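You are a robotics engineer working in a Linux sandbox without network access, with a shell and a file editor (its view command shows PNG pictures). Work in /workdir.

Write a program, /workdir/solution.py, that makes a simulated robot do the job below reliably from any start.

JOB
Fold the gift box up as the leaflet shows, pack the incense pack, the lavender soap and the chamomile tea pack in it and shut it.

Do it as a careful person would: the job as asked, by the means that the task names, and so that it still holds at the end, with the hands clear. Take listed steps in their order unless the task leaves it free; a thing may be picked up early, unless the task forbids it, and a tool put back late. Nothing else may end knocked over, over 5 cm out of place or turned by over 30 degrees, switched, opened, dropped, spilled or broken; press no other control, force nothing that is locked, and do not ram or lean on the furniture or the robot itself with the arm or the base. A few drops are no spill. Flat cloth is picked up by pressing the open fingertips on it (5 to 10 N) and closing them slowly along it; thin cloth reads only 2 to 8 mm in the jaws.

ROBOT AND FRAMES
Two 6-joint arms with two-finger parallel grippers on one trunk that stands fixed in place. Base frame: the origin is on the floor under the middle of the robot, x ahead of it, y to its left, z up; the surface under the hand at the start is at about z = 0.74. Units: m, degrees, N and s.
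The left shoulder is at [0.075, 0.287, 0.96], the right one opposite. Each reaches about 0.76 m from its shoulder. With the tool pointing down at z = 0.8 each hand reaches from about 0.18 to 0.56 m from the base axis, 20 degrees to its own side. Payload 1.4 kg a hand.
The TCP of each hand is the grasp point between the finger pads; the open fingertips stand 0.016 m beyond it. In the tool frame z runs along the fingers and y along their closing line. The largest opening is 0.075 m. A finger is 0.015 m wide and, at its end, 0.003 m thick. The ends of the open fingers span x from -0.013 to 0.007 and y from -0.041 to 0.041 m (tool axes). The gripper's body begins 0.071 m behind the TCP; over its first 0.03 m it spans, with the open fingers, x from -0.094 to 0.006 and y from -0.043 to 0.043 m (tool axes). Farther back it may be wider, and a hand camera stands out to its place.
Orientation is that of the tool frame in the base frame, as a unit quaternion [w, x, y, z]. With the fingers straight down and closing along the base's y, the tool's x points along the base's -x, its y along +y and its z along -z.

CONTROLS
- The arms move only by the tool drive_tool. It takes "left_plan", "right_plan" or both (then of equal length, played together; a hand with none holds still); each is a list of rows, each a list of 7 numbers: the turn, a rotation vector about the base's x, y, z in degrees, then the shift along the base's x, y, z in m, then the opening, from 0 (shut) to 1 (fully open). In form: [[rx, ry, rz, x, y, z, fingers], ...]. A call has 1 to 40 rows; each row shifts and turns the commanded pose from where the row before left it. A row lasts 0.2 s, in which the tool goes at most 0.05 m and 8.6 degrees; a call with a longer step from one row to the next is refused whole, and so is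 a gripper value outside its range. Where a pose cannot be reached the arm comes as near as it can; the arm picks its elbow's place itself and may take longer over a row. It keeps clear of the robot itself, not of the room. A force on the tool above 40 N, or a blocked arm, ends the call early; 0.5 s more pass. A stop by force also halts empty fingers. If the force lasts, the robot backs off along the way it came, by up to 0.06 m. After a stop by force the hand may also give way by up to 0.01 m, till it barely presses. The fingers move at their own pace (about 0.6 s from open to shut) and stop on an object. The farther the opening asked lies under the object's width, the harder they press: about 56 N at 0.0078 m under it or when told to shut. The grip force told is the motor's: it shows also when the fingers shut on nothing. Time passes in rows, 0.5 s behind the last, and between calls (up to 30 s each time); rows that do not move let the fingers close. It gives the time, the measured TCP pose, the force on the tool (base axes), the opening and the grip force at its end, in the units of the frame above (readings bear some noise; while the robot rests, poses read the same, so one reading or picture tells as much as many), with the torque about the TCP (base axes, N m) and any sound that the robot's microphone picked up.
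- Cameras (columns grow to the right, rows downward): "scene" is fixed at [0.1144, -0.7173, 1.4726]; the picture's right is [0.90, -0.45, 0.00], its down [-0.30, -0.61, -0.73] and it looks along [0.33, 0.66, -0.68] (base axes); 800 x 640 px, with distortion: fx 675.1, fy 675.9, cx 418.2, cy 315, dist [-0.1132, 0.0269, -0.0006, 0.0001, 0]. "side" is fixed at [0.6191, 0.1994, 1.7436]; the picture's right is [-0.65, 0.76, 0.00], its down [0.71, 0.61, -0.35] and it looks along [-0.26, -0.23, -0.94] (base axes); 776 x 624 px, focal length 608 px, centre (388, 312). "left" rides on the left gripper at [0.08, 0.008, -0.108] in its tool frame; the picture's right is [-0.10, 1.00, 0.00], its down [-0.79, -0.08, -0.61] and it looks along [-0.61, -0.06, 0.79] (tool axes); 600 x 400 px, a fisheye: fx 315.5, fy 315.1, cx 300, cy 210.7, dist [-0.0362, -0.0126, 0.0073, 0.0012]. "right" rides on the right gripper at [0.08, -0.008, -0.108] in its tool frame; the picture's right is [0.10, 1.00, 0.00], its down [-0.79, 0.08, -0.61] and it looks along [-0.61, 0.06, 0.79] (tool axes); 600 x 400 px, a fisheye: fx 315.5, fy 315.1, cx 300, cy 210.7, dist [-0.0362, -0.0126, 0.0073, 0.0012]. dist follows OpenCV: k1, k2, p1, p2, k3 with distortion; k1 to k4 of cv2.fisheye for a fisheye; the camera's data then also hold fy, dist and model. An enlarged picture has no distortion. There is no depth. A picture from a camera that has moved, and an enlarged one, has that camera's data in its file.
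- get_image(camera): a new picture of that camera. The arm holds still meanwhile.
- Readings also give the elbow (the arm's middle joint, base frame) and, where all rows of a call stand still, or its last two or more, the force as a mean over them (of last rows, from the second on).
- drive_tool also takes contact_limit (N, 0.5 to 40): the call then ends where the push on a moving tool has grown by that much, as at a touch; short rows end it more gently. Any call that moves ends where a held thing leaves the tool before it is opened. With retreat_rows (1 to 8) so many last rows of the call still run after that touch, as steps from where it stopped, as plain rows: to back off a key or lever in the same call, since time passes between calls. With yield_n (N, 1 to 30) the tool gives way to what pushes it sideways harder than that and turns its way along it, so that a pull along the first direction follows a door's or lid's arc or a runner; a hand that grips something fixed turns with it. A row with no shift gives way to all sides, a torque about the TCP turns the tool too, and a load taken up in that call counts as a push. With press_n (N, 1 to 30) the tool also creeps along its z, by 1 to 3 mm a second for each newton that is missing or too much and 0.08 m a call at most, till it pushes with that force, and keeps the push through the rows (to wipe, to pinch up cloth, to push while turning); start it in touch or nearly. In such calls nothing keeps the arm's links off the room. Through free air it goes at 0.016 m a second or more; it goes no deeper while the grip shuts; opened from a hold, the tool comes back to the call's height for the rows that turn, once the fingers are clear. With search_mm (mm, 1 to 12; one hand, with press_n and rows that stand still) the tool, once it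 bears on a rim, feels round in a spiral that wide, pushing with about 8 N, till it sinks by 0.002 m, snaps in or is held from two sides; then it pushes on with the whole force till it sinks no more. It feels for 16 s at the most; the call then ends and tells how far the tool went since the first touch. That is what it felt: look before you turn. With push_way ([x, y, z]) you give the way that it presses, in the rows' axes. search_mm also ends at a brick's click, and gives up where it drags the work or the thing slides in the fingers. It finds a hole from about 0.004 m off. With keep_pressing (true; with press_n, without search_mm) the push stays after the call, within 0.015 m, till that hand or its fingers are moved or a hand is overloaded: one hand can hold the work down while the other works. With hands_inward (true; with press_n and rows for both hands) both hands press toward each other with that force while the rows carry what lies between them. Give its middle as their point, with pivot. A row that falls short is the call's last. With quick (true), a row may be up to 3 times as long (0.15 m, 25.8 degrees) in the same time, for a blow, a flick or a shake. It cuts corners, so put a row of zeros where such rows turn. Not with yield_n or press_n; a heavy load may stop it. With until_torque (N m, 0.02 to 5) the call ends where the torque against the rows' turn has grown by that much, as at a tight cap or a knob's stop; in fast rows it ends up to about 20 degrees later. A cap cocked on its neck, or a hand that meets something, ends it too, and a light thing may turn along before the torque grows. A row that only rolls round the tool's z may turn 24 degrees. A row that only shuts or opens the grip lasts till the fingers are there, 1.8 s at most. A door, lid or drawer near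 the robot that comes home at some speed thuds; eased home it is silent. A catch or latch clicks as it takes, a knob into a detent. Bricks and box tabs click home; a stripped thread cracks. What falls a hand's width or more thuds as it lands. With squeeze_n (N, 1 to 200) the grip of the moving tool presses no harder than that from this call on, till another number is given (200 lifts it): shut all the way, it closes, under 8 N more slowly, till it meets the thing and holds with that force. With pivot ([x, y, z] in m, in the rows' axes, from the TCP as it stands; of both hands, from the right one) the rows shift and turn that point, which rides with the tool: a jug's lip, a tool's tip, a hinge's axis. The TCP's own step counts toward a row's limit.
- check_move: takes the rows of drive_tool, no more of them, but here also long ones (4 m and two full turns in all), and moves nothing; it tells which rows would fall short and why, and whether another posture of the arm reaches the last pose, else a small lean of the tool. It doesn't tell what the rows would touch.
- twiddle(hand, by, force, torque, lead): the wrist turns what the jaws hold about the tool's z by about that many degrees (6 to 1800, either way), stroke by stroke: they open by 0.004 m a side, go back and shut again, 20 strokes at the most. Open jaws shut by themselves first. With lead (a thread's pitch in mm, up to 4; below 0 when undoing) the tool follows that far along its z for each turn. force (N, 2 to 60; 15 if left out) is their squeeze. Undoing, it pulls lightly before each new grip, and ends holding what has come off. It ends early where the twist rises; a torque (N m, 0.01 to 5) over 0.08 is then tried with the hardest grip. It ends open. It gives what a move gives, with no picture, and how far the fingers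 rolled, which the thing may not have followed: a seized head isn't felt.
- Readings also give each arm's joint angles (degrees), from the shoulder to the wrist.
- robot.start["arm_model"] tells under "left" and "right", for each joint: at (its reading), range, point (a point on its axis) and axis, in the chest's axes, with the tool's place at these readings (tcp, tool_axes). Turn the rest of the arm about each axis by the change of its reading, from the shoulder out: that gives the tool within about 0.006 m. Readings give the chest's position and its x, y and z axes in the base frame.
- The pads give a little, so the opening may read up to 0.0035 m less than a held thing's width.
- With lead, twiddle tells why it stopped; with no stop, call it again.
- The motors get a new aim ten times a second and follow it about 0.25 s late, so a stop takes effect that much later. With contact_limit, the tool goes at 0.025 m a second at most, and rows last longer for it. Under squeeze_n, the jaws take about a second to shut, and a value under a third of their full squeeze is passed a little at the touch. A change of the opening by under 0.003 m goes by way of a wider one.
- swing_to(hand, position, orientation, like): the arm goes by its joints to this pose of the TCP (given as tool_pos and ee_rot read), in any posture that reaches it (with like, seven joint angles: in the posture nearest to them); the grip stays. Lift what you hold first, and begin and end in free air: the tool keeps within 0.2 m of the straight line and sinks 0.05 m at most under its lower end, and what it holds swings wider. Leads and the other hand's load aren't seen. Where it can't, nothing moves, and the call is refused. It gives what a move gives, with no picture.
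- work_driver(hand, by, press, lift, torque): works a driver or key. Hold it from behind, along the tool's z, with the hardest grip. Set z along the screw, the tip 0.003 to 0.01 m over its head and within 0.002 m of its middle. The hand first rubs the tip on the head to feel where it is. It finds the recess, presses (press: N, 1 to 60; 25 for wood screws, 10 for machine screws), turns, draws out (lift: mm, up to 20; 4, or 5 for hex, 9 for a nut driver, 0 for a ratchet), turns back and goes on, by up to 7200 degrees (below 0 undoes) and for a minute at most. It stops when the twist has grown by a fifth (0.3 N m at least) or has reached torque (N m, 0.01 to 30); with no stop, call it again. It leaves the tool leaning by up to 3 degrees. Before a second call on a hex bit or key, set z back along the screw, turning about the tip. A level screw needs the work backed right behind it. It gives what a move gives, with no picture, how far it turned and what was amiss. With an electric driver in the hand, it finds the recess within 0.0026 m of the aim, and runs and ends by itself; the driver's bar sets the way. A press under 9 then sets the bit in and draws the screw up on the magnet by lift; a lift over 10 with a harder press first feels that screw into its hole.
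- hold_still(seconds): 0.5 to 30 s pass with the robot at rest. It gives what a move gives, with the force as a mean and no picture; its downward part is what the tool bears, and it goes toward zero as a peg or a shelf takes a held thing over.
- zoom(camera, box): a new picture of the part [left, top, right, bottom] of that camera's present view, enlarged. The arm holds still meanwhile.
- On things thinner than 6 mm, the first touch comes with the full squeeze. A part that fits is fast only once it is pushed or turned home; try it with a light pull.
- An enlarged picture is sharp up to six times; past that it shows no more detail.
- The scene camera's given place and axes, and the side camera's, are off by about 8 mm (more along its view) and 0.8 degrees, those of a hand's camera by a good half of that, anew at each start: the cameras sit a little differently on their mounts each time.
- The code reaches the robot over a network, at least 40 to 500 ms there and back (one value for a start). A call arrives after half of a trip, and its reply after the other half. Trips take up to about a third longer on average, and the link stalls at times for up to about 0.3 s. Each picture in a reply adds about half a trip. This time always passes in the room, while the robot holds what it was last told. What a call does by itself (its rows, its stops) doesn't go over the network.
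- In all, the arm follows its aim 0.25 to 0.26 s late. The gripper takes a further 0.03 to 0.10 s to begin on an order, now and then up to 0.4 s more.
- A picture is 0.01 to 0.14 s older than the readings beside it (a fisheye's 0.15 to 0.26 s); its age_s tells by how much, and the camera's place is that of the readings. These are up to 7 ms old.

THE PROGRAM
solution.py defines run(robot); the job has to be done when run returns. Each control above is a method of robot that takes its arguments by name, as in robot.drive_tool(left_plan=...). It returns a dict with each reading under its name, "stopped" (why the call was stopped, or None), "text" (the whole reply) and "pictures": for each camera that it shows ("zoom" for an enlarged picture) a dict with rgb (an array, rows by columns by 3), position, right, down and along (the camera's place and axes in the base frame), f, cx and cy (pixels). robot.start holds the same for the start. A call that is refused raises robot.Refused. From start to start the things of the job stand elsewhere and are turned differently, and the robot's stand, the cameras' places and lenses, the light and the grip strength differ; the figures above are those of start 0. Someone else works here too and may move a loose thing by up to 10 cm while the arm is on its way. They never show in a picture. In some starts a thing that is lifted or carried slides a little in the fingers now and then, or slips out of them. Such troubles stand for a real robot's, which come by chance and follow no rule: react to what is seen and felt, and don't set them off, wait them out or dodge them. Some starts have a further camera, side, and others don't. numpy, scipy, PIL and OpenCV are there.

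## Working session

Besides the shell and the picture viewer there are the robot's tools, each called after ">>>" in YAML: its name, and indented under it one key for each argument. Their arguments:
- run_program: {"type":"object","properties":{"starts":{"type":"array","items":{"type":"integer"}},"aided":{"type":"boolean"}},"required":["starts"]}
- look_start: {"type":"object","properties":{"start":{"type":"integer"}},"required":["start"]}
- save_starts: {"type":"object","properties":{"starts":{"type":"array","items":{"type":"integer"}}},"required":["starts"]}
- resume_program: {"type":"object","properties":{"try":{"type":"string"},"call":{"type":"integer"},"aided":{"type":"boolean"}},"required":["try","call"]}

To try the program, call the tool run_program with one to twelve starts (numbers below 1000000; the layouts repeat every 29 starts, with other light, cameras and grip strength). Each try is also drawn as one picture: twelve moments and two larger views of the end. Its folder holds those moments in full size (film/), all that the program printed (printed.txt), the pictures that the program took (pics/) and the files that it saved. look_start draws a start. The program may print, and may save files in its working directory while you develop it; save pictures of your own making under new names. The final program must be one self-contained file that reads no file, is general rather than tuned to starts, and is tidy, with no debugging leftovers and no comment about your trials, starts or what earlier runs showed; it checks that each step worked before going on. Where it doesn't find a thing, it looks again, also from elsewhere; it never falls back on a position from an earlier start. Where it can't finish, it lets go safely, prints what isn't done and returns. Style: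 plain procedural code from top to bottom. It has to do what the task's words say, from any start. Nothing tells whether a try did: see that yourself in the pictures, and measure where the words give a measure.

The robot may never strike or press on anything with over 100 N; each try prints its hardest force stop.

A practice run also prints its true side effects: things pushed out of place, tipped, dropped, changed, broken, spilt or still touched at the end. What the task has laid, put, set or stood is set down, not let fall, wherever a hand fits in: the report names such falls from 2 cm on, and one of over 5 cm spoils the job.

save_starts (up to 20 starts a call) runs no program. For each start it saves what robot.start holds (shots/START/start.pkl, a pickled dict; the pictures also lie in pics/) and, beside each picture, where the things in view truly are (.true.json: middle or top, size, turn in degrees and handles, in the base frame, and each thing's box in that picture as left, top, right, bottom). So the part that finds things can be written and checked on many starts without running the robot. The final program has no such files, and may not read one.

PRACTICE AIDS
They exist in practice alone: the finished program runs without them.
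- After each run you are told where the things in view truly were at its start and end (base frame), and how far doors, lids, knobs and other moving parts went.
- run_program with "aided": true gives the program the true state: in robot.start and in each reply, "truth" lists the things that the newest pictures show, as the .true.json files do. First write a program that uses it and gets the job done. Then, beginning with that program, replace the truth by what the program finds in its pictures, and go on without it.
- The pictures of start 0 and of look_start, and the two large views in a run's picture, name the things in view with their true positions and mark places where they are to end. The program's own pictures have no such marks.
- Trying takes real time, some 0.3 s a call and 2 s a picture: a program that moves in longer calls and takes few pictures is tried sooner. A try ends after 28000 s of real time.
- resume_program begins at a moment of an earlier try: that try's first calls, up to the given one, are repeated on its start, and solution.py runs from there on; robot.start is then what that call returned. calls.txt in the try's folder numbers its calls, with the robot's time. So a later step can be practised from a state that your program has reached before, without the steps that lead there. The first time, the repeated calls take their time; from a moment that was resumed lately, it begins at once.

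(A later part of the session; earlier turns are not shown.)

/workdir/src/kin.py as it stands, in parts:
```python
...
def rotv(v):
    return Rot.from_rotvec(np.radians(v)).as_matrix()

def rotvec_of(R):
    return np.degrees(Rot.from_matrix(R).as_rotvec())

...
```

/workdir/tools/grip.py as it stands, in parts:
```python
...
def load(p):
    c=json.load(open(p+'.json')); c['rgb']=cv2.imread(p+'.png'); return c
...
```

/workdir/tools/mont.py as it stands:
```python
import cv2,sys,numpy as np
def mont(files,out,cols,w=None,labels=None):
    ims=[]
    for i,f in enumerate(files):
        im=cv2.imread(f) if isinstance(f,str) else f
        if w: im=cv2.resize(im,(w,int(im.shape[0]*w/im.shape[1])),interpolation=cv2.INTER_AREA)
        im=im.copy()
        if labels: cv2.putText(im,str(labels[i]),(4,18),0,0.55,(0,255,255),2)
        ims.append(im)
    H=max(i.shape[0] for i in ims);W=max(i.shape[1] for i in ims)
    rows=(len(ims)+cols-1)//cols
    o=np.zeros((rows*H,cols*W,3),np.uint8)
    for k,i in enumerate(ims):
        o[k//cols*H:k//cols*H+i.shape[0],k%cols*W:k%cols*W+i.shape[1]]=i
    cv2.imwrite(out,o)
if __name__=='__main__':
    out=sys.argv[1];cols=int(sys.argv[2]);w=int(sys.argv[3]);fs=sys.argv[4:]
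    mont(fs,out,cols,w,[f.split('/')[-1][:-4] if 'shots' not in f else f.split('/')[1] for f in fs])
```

View /workdir/v/a.jpg

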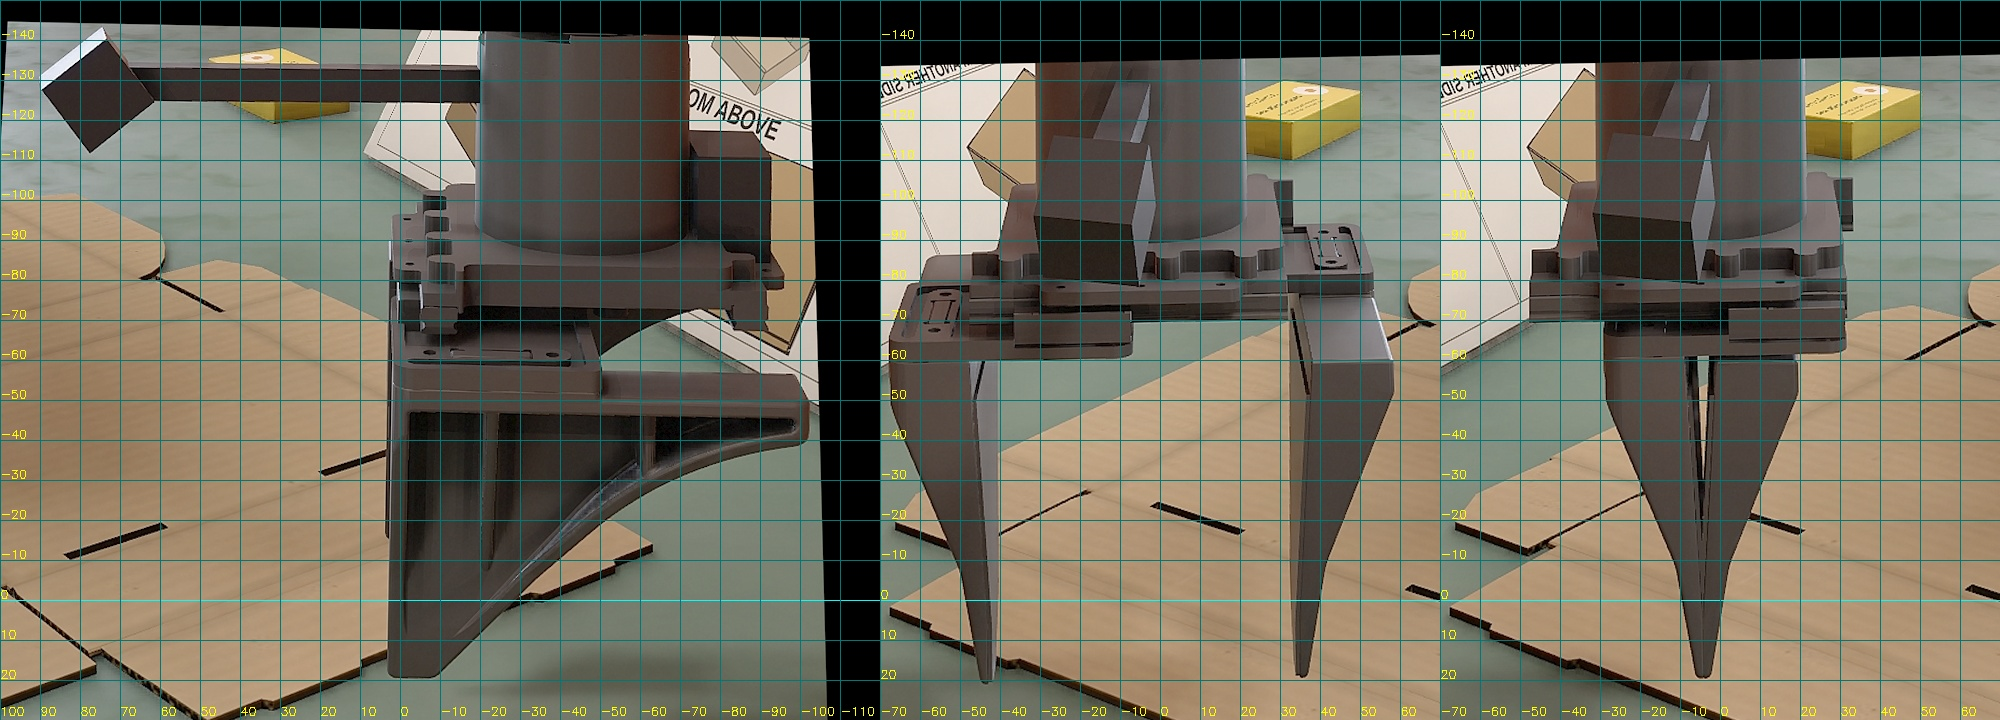

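```bash
cd /workdir
cat > src/dev.py <<'E'
import pickle
CMD={}; NOW={}; GR={'left':1.,'right':1.}; ST={}
np.set_printoptions(suppress=True,precision=1,linewidth=200)
def pose(r,h):
    w,x,y,z=r[h+'_ee_rot']; return np.array(r[h+'_tool_pos']),Rot.from_quat([x,y,z,w]).as_matrix()
SH={'left side':'LS','right side':'RS','left front ear':'LF','right front ear':'RF','left back ear':'LB','right back ear':'RB','front wall':'FW','wall top':'WT','inner wall':'IW','back wall':'BW','lid':'LID','left lid wing':'LW','right lid wing':'RW','lid flap':'FL'}
def truth(r):
    T={t['name']:t for t in r.get('truth',[])}
    s=''
    if 'gift box' in T and 'yaw' in T['gift box']:
        b=T['gift box']; ST['box']=b; s=f"box {b['centre']} y{b['yaw']} t{b['tilt']} "
    return s+' '.join(f"{v}{T['gift box '+k]['now']:.0f}" for k,v in SH.items() if 'gift box '+k in T and abs(T['gift box '+k]['now'])>.6)
def setbox(r):
    T={t['name']:t for t in r['truth']}; b=T['gift box']
    ST['o']=np.array(b['centre'][:2]+[.74]); ST['B']=rotv([0,0,b['yaw']])
def W(p): return ST['o']+ST['B']@(np.array(p,float)/1000)
def ori(yaw,pitch=0,roll=0):
    """box frame. yaw: direction of tool +x (camera side); pitch>0: fingers point toward tool +x; roll>0: fingers point toward tool +y"""
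    return ST['B']@rotv([0,0,yaw])@np.diag([1.,-1,-1])@rotv([0,pitch,0])@rotv([-roll,0,0])
def tip(p,R,f=0,g=0,x=0):
    """TCP pose that puts the pad's end of finger f (-1,0,1) at box point p (mm)"""
    return W(p)-R@np.array([x/1000,f*g*.0375,.016]),R,g
def rows_for(h,wps,v,w):
    p0,R0=CMD[h]; g0=GR[h]; rows=[]
    for wp in wps:
        if isinstance(wp,int): rows+=[[0]*6+[g0]]*wp; continue
        p,R,g=wp
        d=np.array(p)-p0; rv=rotvec_of(R@R0.T)
        n=int(max(1,np.ceil(np.linalg.norm(d)/v),np.ceil(np.linalg.norm(rv)/w)))
        rows+=[list(rv/n)+list(d/n)+[g0+(g-g0)*(i+1)/n] for i in range(n)]
        p0,R0,g0=np.array(p),R,g
    CMD[h]=(p0,R0); GR[h]=g0
    return rows
def go(left=None,right=None,v=.03,w=7,tag=None,**kw):
    robot=ST['robot']; plans={}
    for h,wps in(('left',left),('right',right)):
        if wps is not None: plans[h]=rows_for(h,wps if isinstance(wps,list) else [wps],v,w)
    n=max(map(len,plans.values()))
    for h in plans: plans[h]+=[[0]*6+[GR[h]]]*(n-len(plans[h]))
    for i in range(0,n,40):
        r=robot.drive_tool(**{h+'_plan':[[float(x) for x in row[:6]]+[float(np.clip(row[6],0,1))] for row in plans[h][i:i+40]] for h in plans},**kw)
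        if r['stopped']: print('STOPPED',r['stopped']); break
    ST['r']=r
    if tag is not None:
        s=f"{tag:8s}"
        for h in plans:
            pp,RR=pose(r,h); s+=f" {h[0]} e{ST['B'].T@(pp-CMD[h][0])*1000} a{np.linalg.norm(rotvec_of(RR@CMD[h][1].T)):.0f} F{ST['B'].T@np.array(r[h+'_force'])} w{r[h+'_grip_width']*1000:.0f}"
        print(s,'|',truth(r),r.get('sound',''))
    return r
def look(cam,p,half=.15):
    c=ST['cams'][cam]; d=W(p)-c['position']; z=d@c['along']
    u=c['f']*(d@c['right'])/z+c['cx']; v=c['f']*(d@c['down'])/z+c['cy']; k=c['f']*half/z
    H,Wd=c['rgb'].shape[:2]
    return ST['robot'].zoom(camera=cam,box=[int(max(0,u-k)),int(max(0,v-.8*k)),int(min(Wd,u+k)),int(min(H,v+.8*k))])
def init(robot):
    s=robot.start; ST['robot']=robot; ST['cams']=s['pictures']; ST['r']=s
    for h in('left','right'): CMD[h]=pose(s,h); GR[h]=min(1,s[h+'_grip_width']/.075)
    setbox(s)
E
cat > src/e2.py <<'E'
def run(robot):
    init(robot)
    # left holds the floor; right lifts the near side
    Rl=ori(135)
    go(left=[tip([20,45,150],Rl),tip([20,45,15],Rl),tip([20,45,-17],Rl),2],right=[tip([-150,-120,130],ori(200),g=1)],tag='hold')
    Rr=ori(270,0,-25)   # tool y -> box -X ; finger +1 is the near one
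    f=1
    go(right=[tip([-150,-30,60],Rr,f,.0),tip([-150,-30,10],Rr,f,.0),2],tag='above')
    go(right=[tip([-150,-30,-3],Rr,f,.0),2],v=.005,tag='down')
    look('side',[-100,-30,0]); look('scene',[-100,-30,0])
    for x in(-144,-139,-134,-130):
        go(right=[tip([x,-30,-3],Rr,f,.0),1],v=.005,tag=f'in{x}')
    for z in(1,4,7,10,14,18):
        go(right=[tip([-129,-30,z],Rr,f,.0),1],v=.005,tag=f'up{z}')
    look('side',[-100,-30,0]); robot.get_image(camera='right')
    for a in(30,45,60,75,90):
        r=36;c,s=np.cos(np.radians(a)),np.sin(np.radians(a))
        go(right=[tip([-91.6-r*c-3*s,-30,1.5+r*s-3*c],Rr,f,.0),1],v=.005,tag=f'arc{a}')
    look('side',[-100,-30,0]); 
    go(right=[tip([-135,-30,35],Rr,f,.0),1],v=.01,tag=f'back')
    for a in(90,105,120,135,150):
        r=36;c,s=np.cos(np.radians(a)),np.sin(np.radians(a))
        go(right=[tip([-91.6-r*c-3*s,-30,1.5+r*s-3*c],Rr,f,.0),1],v=.005,tag=f'arc{a}')
        go(right=[tip([-100,-30,40],Rr,f,.0),tip([-135,-30,35],Rr,f,.0),1],v=.01,tag=f'back')
        go(right=[tip([-100,-30,36],Rr,f,.0)],v=.01)
    go(right=[tip([-135,-30,35],Rr,f,.0),1],v=.01,tag=f'back')
    r=robot.hold_still(seconds=20); print(truth(r))
    look('side',[-100,-30,0]); 
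E
cat src/kin.py src/dev.py src/e2.py > solution.py
```

```text
(no output)
```

>>> run_program:
  starts: [5]
  aided: true

```text
start 5: the program ran to its end; ended at 89 s after 42 calls; force stops 0; side effects: gift box is still touched; picture: runs/006_start5/film.png
truly, at the start (base frame, m): gift box middle [0.361, -0.039, 0.741], turned 6.0 degrees; incense pack middle [0.547, -0.284, 0.75], turned -116.0 degrees; gift box inside top [0.361, -0.037, 0.743], turned 6.0 degrees; lavender soap middle [0.608, 0.24, 0.75], turned -173.0 degrees; chamomile tea pack middle [0.499, 0.307, 0.75], turned -33.0 degrees; gift box wall top middle [0.374, -0.172, 0.741], turned to -0.0 degrees (shut 90.0, open 0.0); gift box front wall middle [0.371, -0.144, 0.741], turned to -0.0 degrees (shut 90.0, open 0.0); gift box inner wall middle [0.377, -0.198, 0.741], turned to 0.0 degrees (shut 90.0, open 0.0); gift box left front ear middle [0.257, -0.157, 0.741], turned to -0.0 degrees (shut 90.0, open 0.0); gift box right front ear middle [0.487, -0.135, 0.741], turned to -0.0 degrees (shut 90.0, open 0.0); gift box left side middle [0.246, -0.051, 0.741], turned to 0.0 degrees (shut 90.0, open 0.0); gift box right side middle [0.476, -0.028, 0.741], turned to 0.0 degrees (shut 90.0, open 0.0); gift box back wall middle [0.35, 0.066, 0.741], turned to -0.0 degrees (shut 90.0, open 0.0); gift box left back ear middle [0.236, 0.054, 0.741], turned to 0.0 degrees (shut 90.0, open 0.0); gift box right back ear middle [0.465, 0.077, 0.741], turned to 0.0 degrees (shut 90.0, open 0.0); gift box lid flap middle [0.331, 0.262, 0.741], turned to 0.0 degrees (shut 90.0, open 0.0)
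truly, at the end (base frame, m): gift box middle [0.361, -0.039, 0.741], turned 6.0 degrees; incense pack middle [0.547, -0.284, 0.75], turned -116.0 degrees; gift box inside top [0.361, -0.037, 0.743], turned 6.0 degrees; lavender soap middle [0.608, 0.24, 0.75], turned -173.0 degrees; chamomile tea pack middle [0.499, 0.307, 0.75], turned -33.0 degrees; gift box back wall middle [0.351, 0.066, 0.741], turned to 0.0 degrees (shut 90.0, open 0.0); gift box right side middle [0.476, -0.028, 0.742], turned to 0.1 degrees (shut 90.0, open 0.0); gift box right back ear middle [0.465, 0.077, 0.742], turned to 0.1 degrees (shut 90.0, open 0.0); gift box left side middle [0.246, -0.051, 0.742], turned to 0.0 degrees (shut 90.0, open 0.0); gift box left front ear middle [0.257, -0.157, 0.742], turned to -0.0 degrees (shut 90.0, open 0.0); gift box left back ear middle [0.236, 0.054, 0.742], turned to 0.1 degrees (shut 90.0, open 0.0); gift box front wall middle [0.371, -0.144, 0.741], turned to -0.0 degrees (shut 90.0, open 0.0); gift box lid middle [0.341, 0.166, 0.742], turned to -0.0 degrees (shut 90.0, open 0.0); gift box wall top middle [0.374, -0.172, 0.742], turned to -0.0 degrees (shut 90.0, open 0.0); gift box right front ear middle [0.487, -0.135, 0.742], turned to -0.0 degrees (shut 90.0, open 0.0); gift box right lid wing middle [0.445, 0.18, 0.742], turned to 0.0 degrees (shut 90.0, open 0.0)
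truly, parts that move: gift box wall top turns from 90 (shut) to 0 (open) degrees: -0 at the start, -0 to -0 on the way, -0 at the end; gift box front wall turns from 90 (shut) to 0 (open) degrees: -0 at the start, -0 to -0 on the way, -0 at the end; gift box inner wall turns from 90 (shut) to 0 (open) degrees: 0 at the start, 0 to 0 on the way, -0 at the end; gift box left front ear turns from 90 (shut) to 0 (open) degrees: -0 at the start, -0 to -0 on the way, -0 at the end; gift box right front ear turns from 90 (shut) to 0 (open) degrees: -0 at the start, -0 to -0 on the way, -0 at the end; gift box left side turns from 90 (shut) to 0 (open) degrees: 0 at the start, 0 to 0 on the way, 0 at the end; gift box right side turns from 90 (shut) to 0 (open) degrees: 0 at the start, 0 to 0.1 on the way, 0.1 at the end; gift box back wall turns from 90 (shut) to 0 (open) degrees: -0 at the start, -0 to 0.1 on the way, 0 at the end
  r e[ -0.6 -13.3  69.6] a10 F[-1.3 -1.9  0. ] w0 | box [0.361, -0.039, 0.741] y6.0 t0  
in-134   r e[ -0.8 -13.2  68.5] a10 F[-1.5 -0.5  0.3] w0 | box [0.361, -0.039, 0.741] y6.0 t0  
in-130   r e[ -1.1 -12.3  69.2] a10 F[-0.2 -0.9  0.4] w0 | box [0.361, -0.039, 0.741] y6.0 t0  
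up1      r e[ -0.6 -12.7  66.9] a9 F[-0.2  0.4 -0.8] w0 | box [0.361, -0.039, 0.741] y6.0 t0  
up4      r e[ -0.4 -12.1  66.9] a9 F[-1.2  0.3 -0.6] w0 | box [0.361, -0.039, 0.741] y6.0 t0  
up7      r e[ -0.1 -12.9  67.2] a9 F[ 0.2 -0.2 -0.4] w0 | box [0.361, -0.039, 0.741] y6.0 t0  
up10     r e[  0.1 -13.7  66.6] a9 F[-0.5 -0.4  0. ] w0 | box [0.361, -0.039, 0.741] y6.0 t0  
up14     r e[  0.1 -13.6  67.1] a10 F[-1.3  0.1 -0.9] w0 | box [0.361, -0.039, 0.741] y6.0 t0  
up18     r e[ -0.2 -13.9  67.1] a10 F[ 0.1  0.4 -0.4] w0 | box [0.361, -0.039, 0.741] y6.0 t0  
arc30    r e[ -0.2 -12.4  68.6] a9 F[ 0.2 -1.1  1.1] w0 | box [0.361, -0.039, 0.741] y6.0 t0  
arc45    r e[  0.4 -12.4  67.1] a9 F[-0.9  0.3 -1. ] w0 | box [0.361, -0.039, 0.741] y6.0 t0  
arc60    r e[  0.1 -13.1  67.4] a9 F[-0.6  1.1 -1.1] w0 | box [0.361, -0.039, 0.741] y6.0 t0  
arc75    r e[  0.5 -13.5  68. ] a9 F[-0.6  0.5 -0.5] w0 | box [0.361, -0.039, 0.741] y6.0 t0  
arc90    r e[  0.  -12.7  68.5] a9 F[-0.8 -0.   0. ] w0 | box [0.361, -0.039, 0.741] y6.0 t0  
back     r e[  1.5 -11.   68.1] a10 F[ 1.3  2.2 -0.2] w0 | box [0.361, -0.039, 0.741] y6.0 t0  
arc90    r e[  0.  -13.   69.4] a10 F[-1.  -0.7 -0.3] w0 | box [0.361, -0.039, 0.741] y6.0 t0  
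back     r e[  0.7 -11.   68.8] a9 F[ 2.1  2.4 -0.2] w0 | box [0.361, -0.039, 0.741] y6.0 t0  
arc105   r e[ -1.  -12.3  69.5] a10 F[-1.1 -1.2  0.3] w0 | box [0.361, -0.039, 0.741] y6.0 t0  
back     r e[ -0.3 -11.6  68.3] a10 F[1.  0.1 0.5] w0 | box [0.361, -0.039, 0.741] y6.0 t0  
arc120   r e[ -0.8 -13.   68.6] a10 F[-1.4 -1.   0. ] w0 | box [0.361, -0.039, 0.741] y6.0 t0  
back     r e[  1.  -10.8  68. ] a9 F[ 0.7  1.3 -0.2] w0 | box [0.361, -0.039, 0.741] y6.0 t0  
arc135   r e[ -0.3 -11.   69.7] a10 F[-1.4 -0.9  1.1] w0 | box [0.361, -0.039, 0.741] y6.0 t0  
back     r e[ 1.6 -9.7 68.3] a9 F[ 1.7  1.  -2.6] w0 | box [0.361, -0.039, 0.741] y6.0 t0  
arc150   r e[ -1.4 -11.9  69.1] a10 F[-0.8 -1.7 -0.1] w0 | box [0.361, -0.039, 0.741] y6.0 t0  
back     r e[ -0.5 -10.9  68.2] a9 F[0.7 1.  1.2] w0 | box [0.361, -0.039, 0.741] y6.0 t0  
back     r e[  0.6 -10.3  67.9] a10 F[0.5 1.7 0. ] w0 | box [0.361, -0.039, 0.741] y6.0 t0  
box [0.361, -0.039, 0.741] y6.0 t0
```

```bash
cd /workdir; head -6 runs/006_start5/printed.txt; cat > tools/v.sh <<'E'
#!/bin/bash
# tools/v.sh COLS W [sed-range]: montage of the newest run's pictures -> v/a.jpg
d=$(ls -d runs/* | tail -1)
python3 tools/mont.py v/a.jpg $1 $2 $(ls $d/pics/*.png | grep -v /000_ | sed -n "${3:-1,\$}p")
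E
chmod +x tools/v.sh; tools/v.sh 3 600 1,3
```

```text
hold     l e[ 0.5 -0.7 20.9] a1 F[-0.4  0.2  9.2] w0 r e[ 0.4  0.1 -1.6] a1 F[ 1.6 -0.1  0.9] w75 | box [0.361, -0.039, 0.741] y6.0 t0  
above    r e[  0.8 -10.9  60.9] a10 F[-0.7 -0.2  0.6] w7 | box [0.361, -0.039, 0.741] y6.0 t0  
down     r e[  1.3 -11.6  70.4] a10 F[ 1.   4.1 -0.5] w0 | box [0.361, -0.039, 0.741] y6.0 t0  
in-144   r e[ -1.  -12.8  69.2] a10 F[-0.3 -1.   0.6] w0 | box [0.361, -0.039, 0.741] y6.0 t0  
in-139   r e[ -0.6 -13.3  69.6] a10 F[-1.3 -1.9  0. ] w0 | box [0.361, -0.039, 0.741] y6.0 t0  
in-134   r e[ -0.8 -13.2  68.5] a10 F[-1.5 -0.5  0.3] w0 | box [0.361, -0.039, 0.741] y6.0 t0  
```

View /workdir/v/a.jpg

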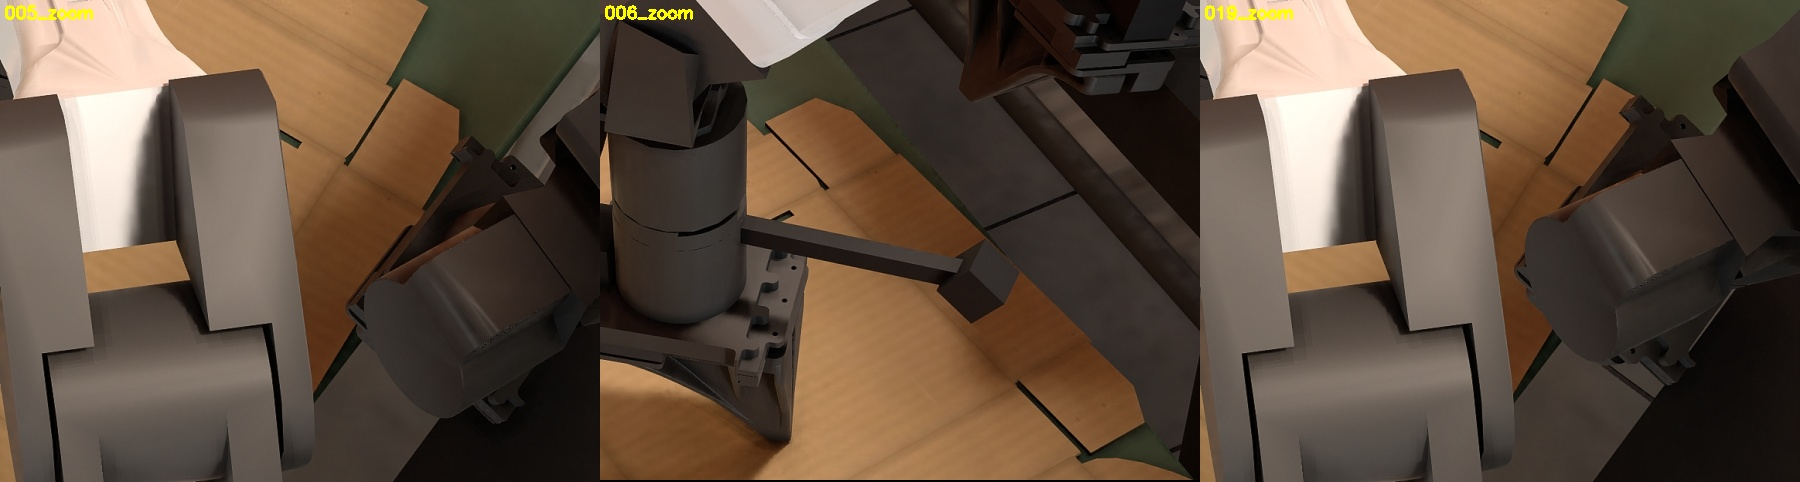

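```bash
cd /workdir; cat > tools/top.py <<'E'
import pickle,cv2,numpy as np,sys
sys.path.insert(0,'tools')
from mont import mont
def proj(c,P):
    d=P-c['position']; x=d@c['right'];y=d@c['down'];z=d@c['along']
    z=np.maximum(z,1e-3);x=x/z;y=y/z
    if c.get('model')=='radial':
        k1,k2,p1,p2,k3=c['dist']; r2=np.minimum(x*x+y*y,1.2); k=1+k1*r2+k2*r2*r2+k3*r2**3
        x,y=x*k+2*p1*x*y+p2*(r2+2*x*x),y*k+p1*(r2+2*y*y)+2*p2*x*y
    return c['f']*x+c['cx'],c.get('fy',c['f'])*y+c['cy']
ims=[]
for s in range(20):
    d=pickle.load(open(f'shots/{s}/start.pkl','rb'))
    S=400;u,v=np.meshgrid(np.arange(480),np.arange(340))
    P=np.stack([.85-v/S,.6-u/S,0*u+.74],-1)
    c=d['pictures']['side' if s not in(6,) else 'scene']; mx,my=proj(c,P)
    im=cv2.remap(c['rgb'][...,::-1].copy(),mx.astype('f4'),my.astype('f4'),1)
    for x in(.1,.2,.3,.4,.5,.6,.7): cv2.line(im,(0,int((.85-x)*S)),(480,int((.85-x)*S)),(255,255,0) if x in(.2,.6) else (90,90,0),1)
    cv2.line(im,(240,0),(240,340),(90,90,0),1)
    ims.append(im)
mont(ims,'v/b.jpg',4,None,list(range(20)))
E
python3 tools/top.py
cat > src/e3.py <<'E'
def run(robot):
    init(robot)
    go(left=[tip([20,245,250],ori(135))],right=[tip([-150,-120,130],ori(200),g=1)],tag='hold')
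    Rr=ori(270,0,-25)
    save=CMD['right']
    rows=rows_for('right',[tip([-150,-30,60],Rr),tip([-150,-30,0],Rr)],.03,7); CMD['right']=save
    print(robot.check_move(right_plan=[[float(x) for x in r] for r in rows])['text'])
    r=go(right=[tip([-150,-30,60],Rr),tip([-150,-30,10],Rr)],tag='a');print(r['text'])
    Rl=ori(135)
    r=go(left=[tip([20,45,150],Rl),tip([20,45,15],Rl)],tag='b');print(r['text'][:300])
E
cat src/kin.py src/dev.py src/e3.py > solution.py
```

```text
(no output)
```

View /workdir/v/b.jpg

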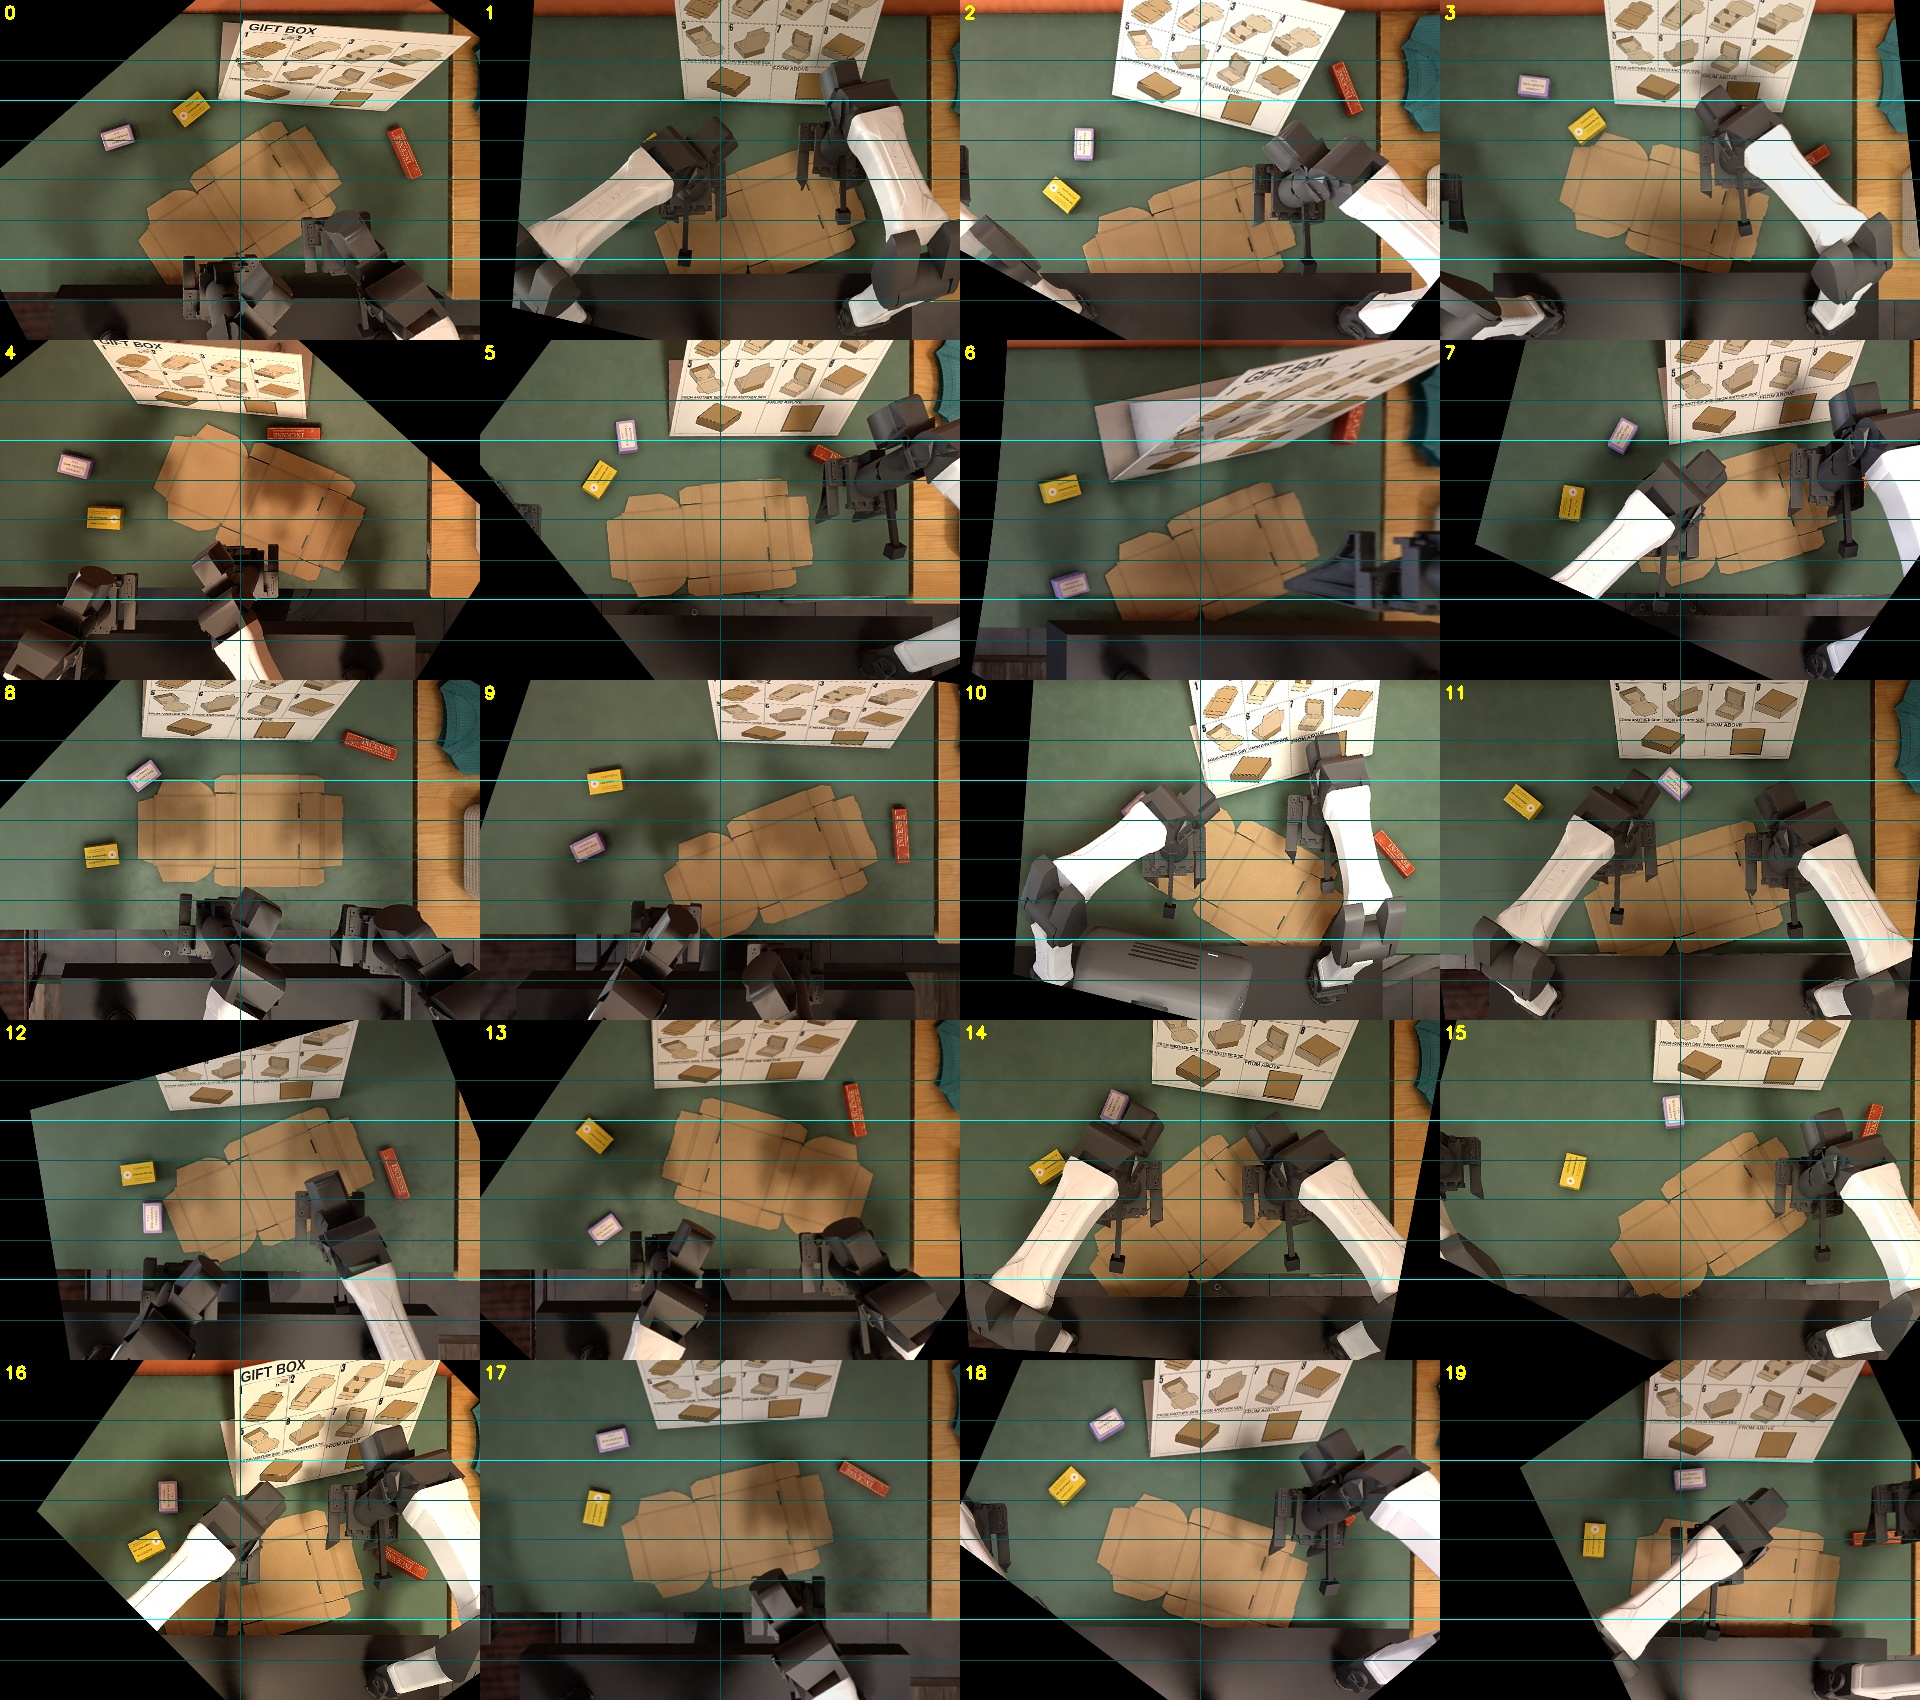

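>>> run_program:
  starts: [5]
  aided: true

```text
start 5: the program ran to its end; ended at 9 s after 4 calls; force stops 0; side effects: none; picture: runs/007_start5/film.png
truly, at the start (base frame, m): gift box middle [0.361, -0.039, 0.741], turned 6.0 degrees; incense pack middle [0.547, -0.284, 0.75], turned -116.0 degrees; gift box inside top [0.361, -0.037, 0.743], turned 6.0 degrees; lavender soap middle [0.608, 0.24, 0.75], turned -173.0 degrees; chamomile tea pack middle [0.499, 0.307, 0.75], turned -33.0 degrees; gift box wall top middle [0.374, -0.172, 0.741], turned to -0.0 degrees (shut 90.0, open 0.0); gift box front wall middle [0.371, -0.144, 0.741], turned to -0.0 degrees (shut 90.0, open 0.0); gift box inner wall middle [0.377, -0.198, 0.741], turned to 0.0 degrees (shut 90.0, open 0.0); gift box left front ear middle [0.257, -0.157, 0.741], turned to -0.0 degrees (shut 90.0, open 0.0); gift box right front ear middle [0.487, -0.135, 0.741], turned to -0.0 degrees (shut 90.0, open 0.0); gift box left side middle [0.246, -0.051, 0.741], turned to 0.0 degrees (shut 90.0, open 0.0); gift box right side middle [0.476, -0.028, 0.741], turned to 0.0 degrees (shut 90.0, open 0.0); gift box back wall middle [0.35, 0.066, 0.741], turned to -0.0 degrees (shut 90.0, open 0.0); gift box left back ear middle [0.236, 0.054, 0.741], turned to 0.0 degrees (shut 90.0, open 0.0); gift box right back ear middle [0.465, 0.077, 0.741], turned to 0.0 degrees (shut 90.0, open 0.0); gift box lid flap middle [0.331, 0.262, 0.741], turned to 0.0 degrees (shut 90.0, open 0.0)
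truly, at the end (base frame, m): gift box middle [0.361, -0.039, 0.741], turned 6.0 degrees; incense pack middle [0.547, -0.284, 0.75], turned -116.0 degrees; gift box inside top [0.361, -0.037, 0.743], turned 6.0 degrees; lavender soap middle [0.608, 0.24, 0.75], turned -173.0 degrees; chamomile tea pack middle [0.499, 0.307, 0.75], turned -33.0 degrees; gift box back wall middle [0.35, 0.066, 0.741], turned to -0.0 degrees (shut 90.0, open 0.0); gift box right side middle [0.476, -0.028, 0.741], turned to 0.0 degrees (shut 90.0, open 0.0); gift box right back ear middle [0.465, 0.077, 0.741], turned to 0.0 degrees (shut 90.0, open 0.0); gift box left front ear middle [0.257, -0.157, 0.741], turned to -0.0 degrees (shut 90.0, open 0.0); gift box left side middle [0.246, -0.051, 0.741], turned to 0.0 degrees (shut 90.0, open 0.0); gift box front wall middle [0.371, -0.144, 0.741], turned to -0.0 degrees (shut 90.0, open 0.0); gift box left back ear middle [0.236, 0.054, 0.741], turned to 0.0 degrees (shut 90.0, open 0.0); gift box lid middle [0.34, 0.166, 0.741], turned to 0.0 degrees (shut 90.0, open 0.0); gift box wall top middle [0.374, -0.172, 0.741], turned to -0.0 degrees (shut 90.0, open 0.0); gift box right front ear middle [0.487, -0.135, 0.741], turned to -0.0 degrees (shut 90.0, open 0.0); gift box right lid wing middle [0.445, 0.18, 0.741], turned to 0.0 degrees (shut 90.0, open 0.0)
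truly, parts that move: gift box wall top turns from 90 (shut) to 0 (open) degrees: -0 at the start, -0 to -0 on the way, -0 at the end; gift box front wall turns from 90 (shut) to 0 (open) degrees: -0 at the start, -0 to -0 on the way, -0 at the end; gift box inner wall turns from 90 (shut) to 0 (open) degrees: 0 at the start, 0 to 0 on the way, 0 at the end; gift box left front ear turns from 90 (shut) to 0 (open) degrees: -0 at the start, -0 to -0 on the way, -0 at the end; gift box right front ear turns from 90 (shut) to 0 (open) degrees: -0 at the start, -0 to -0 on the way, -0 at the end; gift box left side turns from 90 (shut) to 0 (open) degrees: 0 at the start, 0 to 0 on the way, 0 at the end; gift box right side turns from 90 (shut) to 0 (open) degrees: 0 at the start, 0 to 0 on the way, 0 at the end; gift box back wall turns from 90 (shut) to 0 (open) degrees: -0 at the start, -0 to -0 on the way, -0 at the end
hold     l e[-0.1  1.1 -1.6] a0 F[-3.7  2.5 -1.1] w0 r e[ 0.5  0.7 -2.5] a0 F[ 1.1  0.9 -0.4] w75 | box [0.361, -0.039, 0.741] y6.0 t0  
right hand would fall short: row 7, 8, 9, 10, 11, 12, 13 (row 7: the arm would meet the robot's body; short by 0.01 m and 7.0 degrees; no clear posture reaches the last pose from here)
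a        r e[  2.5 -41.3  84. ] a35 F[ 0.  -0.8  0.5] w0 | box [0.361, -0.039, 0.741] y6.0 t0  
time_s: 5.3
left_tool_pos: [0.3553, 0.2078, 1.0044]
left_ee_rot: [0.003, 0.333, 0.943, 0.001]
left_force: [-0.9, 0.9, -1.5]
left_ft_torque: [-0.02, 0.0, -0.03]
left_grip_width: 0.0
left_gripper_force: 43.6
left_joint angles: [20.0, 17.4, 0.0, 78.8, 83.4, 90.1, -18.9]
left_elbow: [0.1534, 0.2673, 1.2143]
right_tool_pos: [0.215, -0.126, 0.8485]
right_ee_rot: [0.091, -0.517, 0.847, -0.08]
right_force: [0.1, -0.8, 0.5]
right_ft_torque: [0.05, 0.06, -0.02]
right_grip_width: 0.0
right_gripper_force: 40.0
right_joint angles: [58.4, 4.2, 0.0, 132.3, 38.3, 102.9, -5.0]
right_elbow: [0.0808, -0.264, 1.224]
right hand out of reach, approached as far as the arm can: row 7 (row 7: the arm would meet the robot's body; short by 0.011 m and 7.0 degrees)
right joints allow a turn about the tool's z of: [130.0, -120.0]
chest position: [-0.0001, -0.0001, 0.9599]
chest axes: [[1.0, 0.0, 0.0], [0.0, 1.0, 0.0], [0.0, 0.0, 1.0]]
b        l e[ 0.8 -1.6  3.7] a1 F[ 1.3 -1.6  2.2] w0 | box [0.361, -0.039, 0.741] y6.0 t0  
time_s: 8.8
left_tool_pos: [0.3772, 0.0063, 0.7747]
left_ee_rot: [0.003, 0.331, 0.943, -0.003]
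left_force: [1.5, -1.5, 2.2]
left_ft_torque: [-0.01, 0.05, 0.0]
left_grip_width: 0.0
left_gripper_force: 43.5
left_joint angles: [42.4, 56.2, 0.0, 68.8, 54.5, 89.9, 3.6]
left_elbow: [0.2375, 0.1405, 1.1101
```

```bash
cd /workdir
python3 - <<'E'
s=open('/workdir/src/dev.py').read()
s=s.replace("        if r['stopped']: print('STOPPED',r['stopped']); break","""        short=[l for l in r['text'].split('\\n') if 'reach' in l]
        if r['stopped'] or short:
            print('STOPPED',r['stopped'],[l[:5]+l[l.find('('):] for l in short])
            for h in plans:
                if r['stopped'] or any(l.startswith(h) for l in short): CMD[h]=pose(r,h)
            break
        for l in r['text'].split('\\n'):
            if not l.startswith(('time_s','left_','right_','chest','left joints','right joints')): print('  >>',l)""")
open('/workdir/src/dev.py','w').write(s)
s=open('/workdir/src/e2.py').read()
s=s.replace("Rl=ori(135)","Rl=ori(110)").replace("[20,45,","[-20,75,")
open('/workdir/src/e2.py','w').write(s)
E
cat src/kin.py src/dev.py src/e2.py > solution.py
```

```text
(no output)
```

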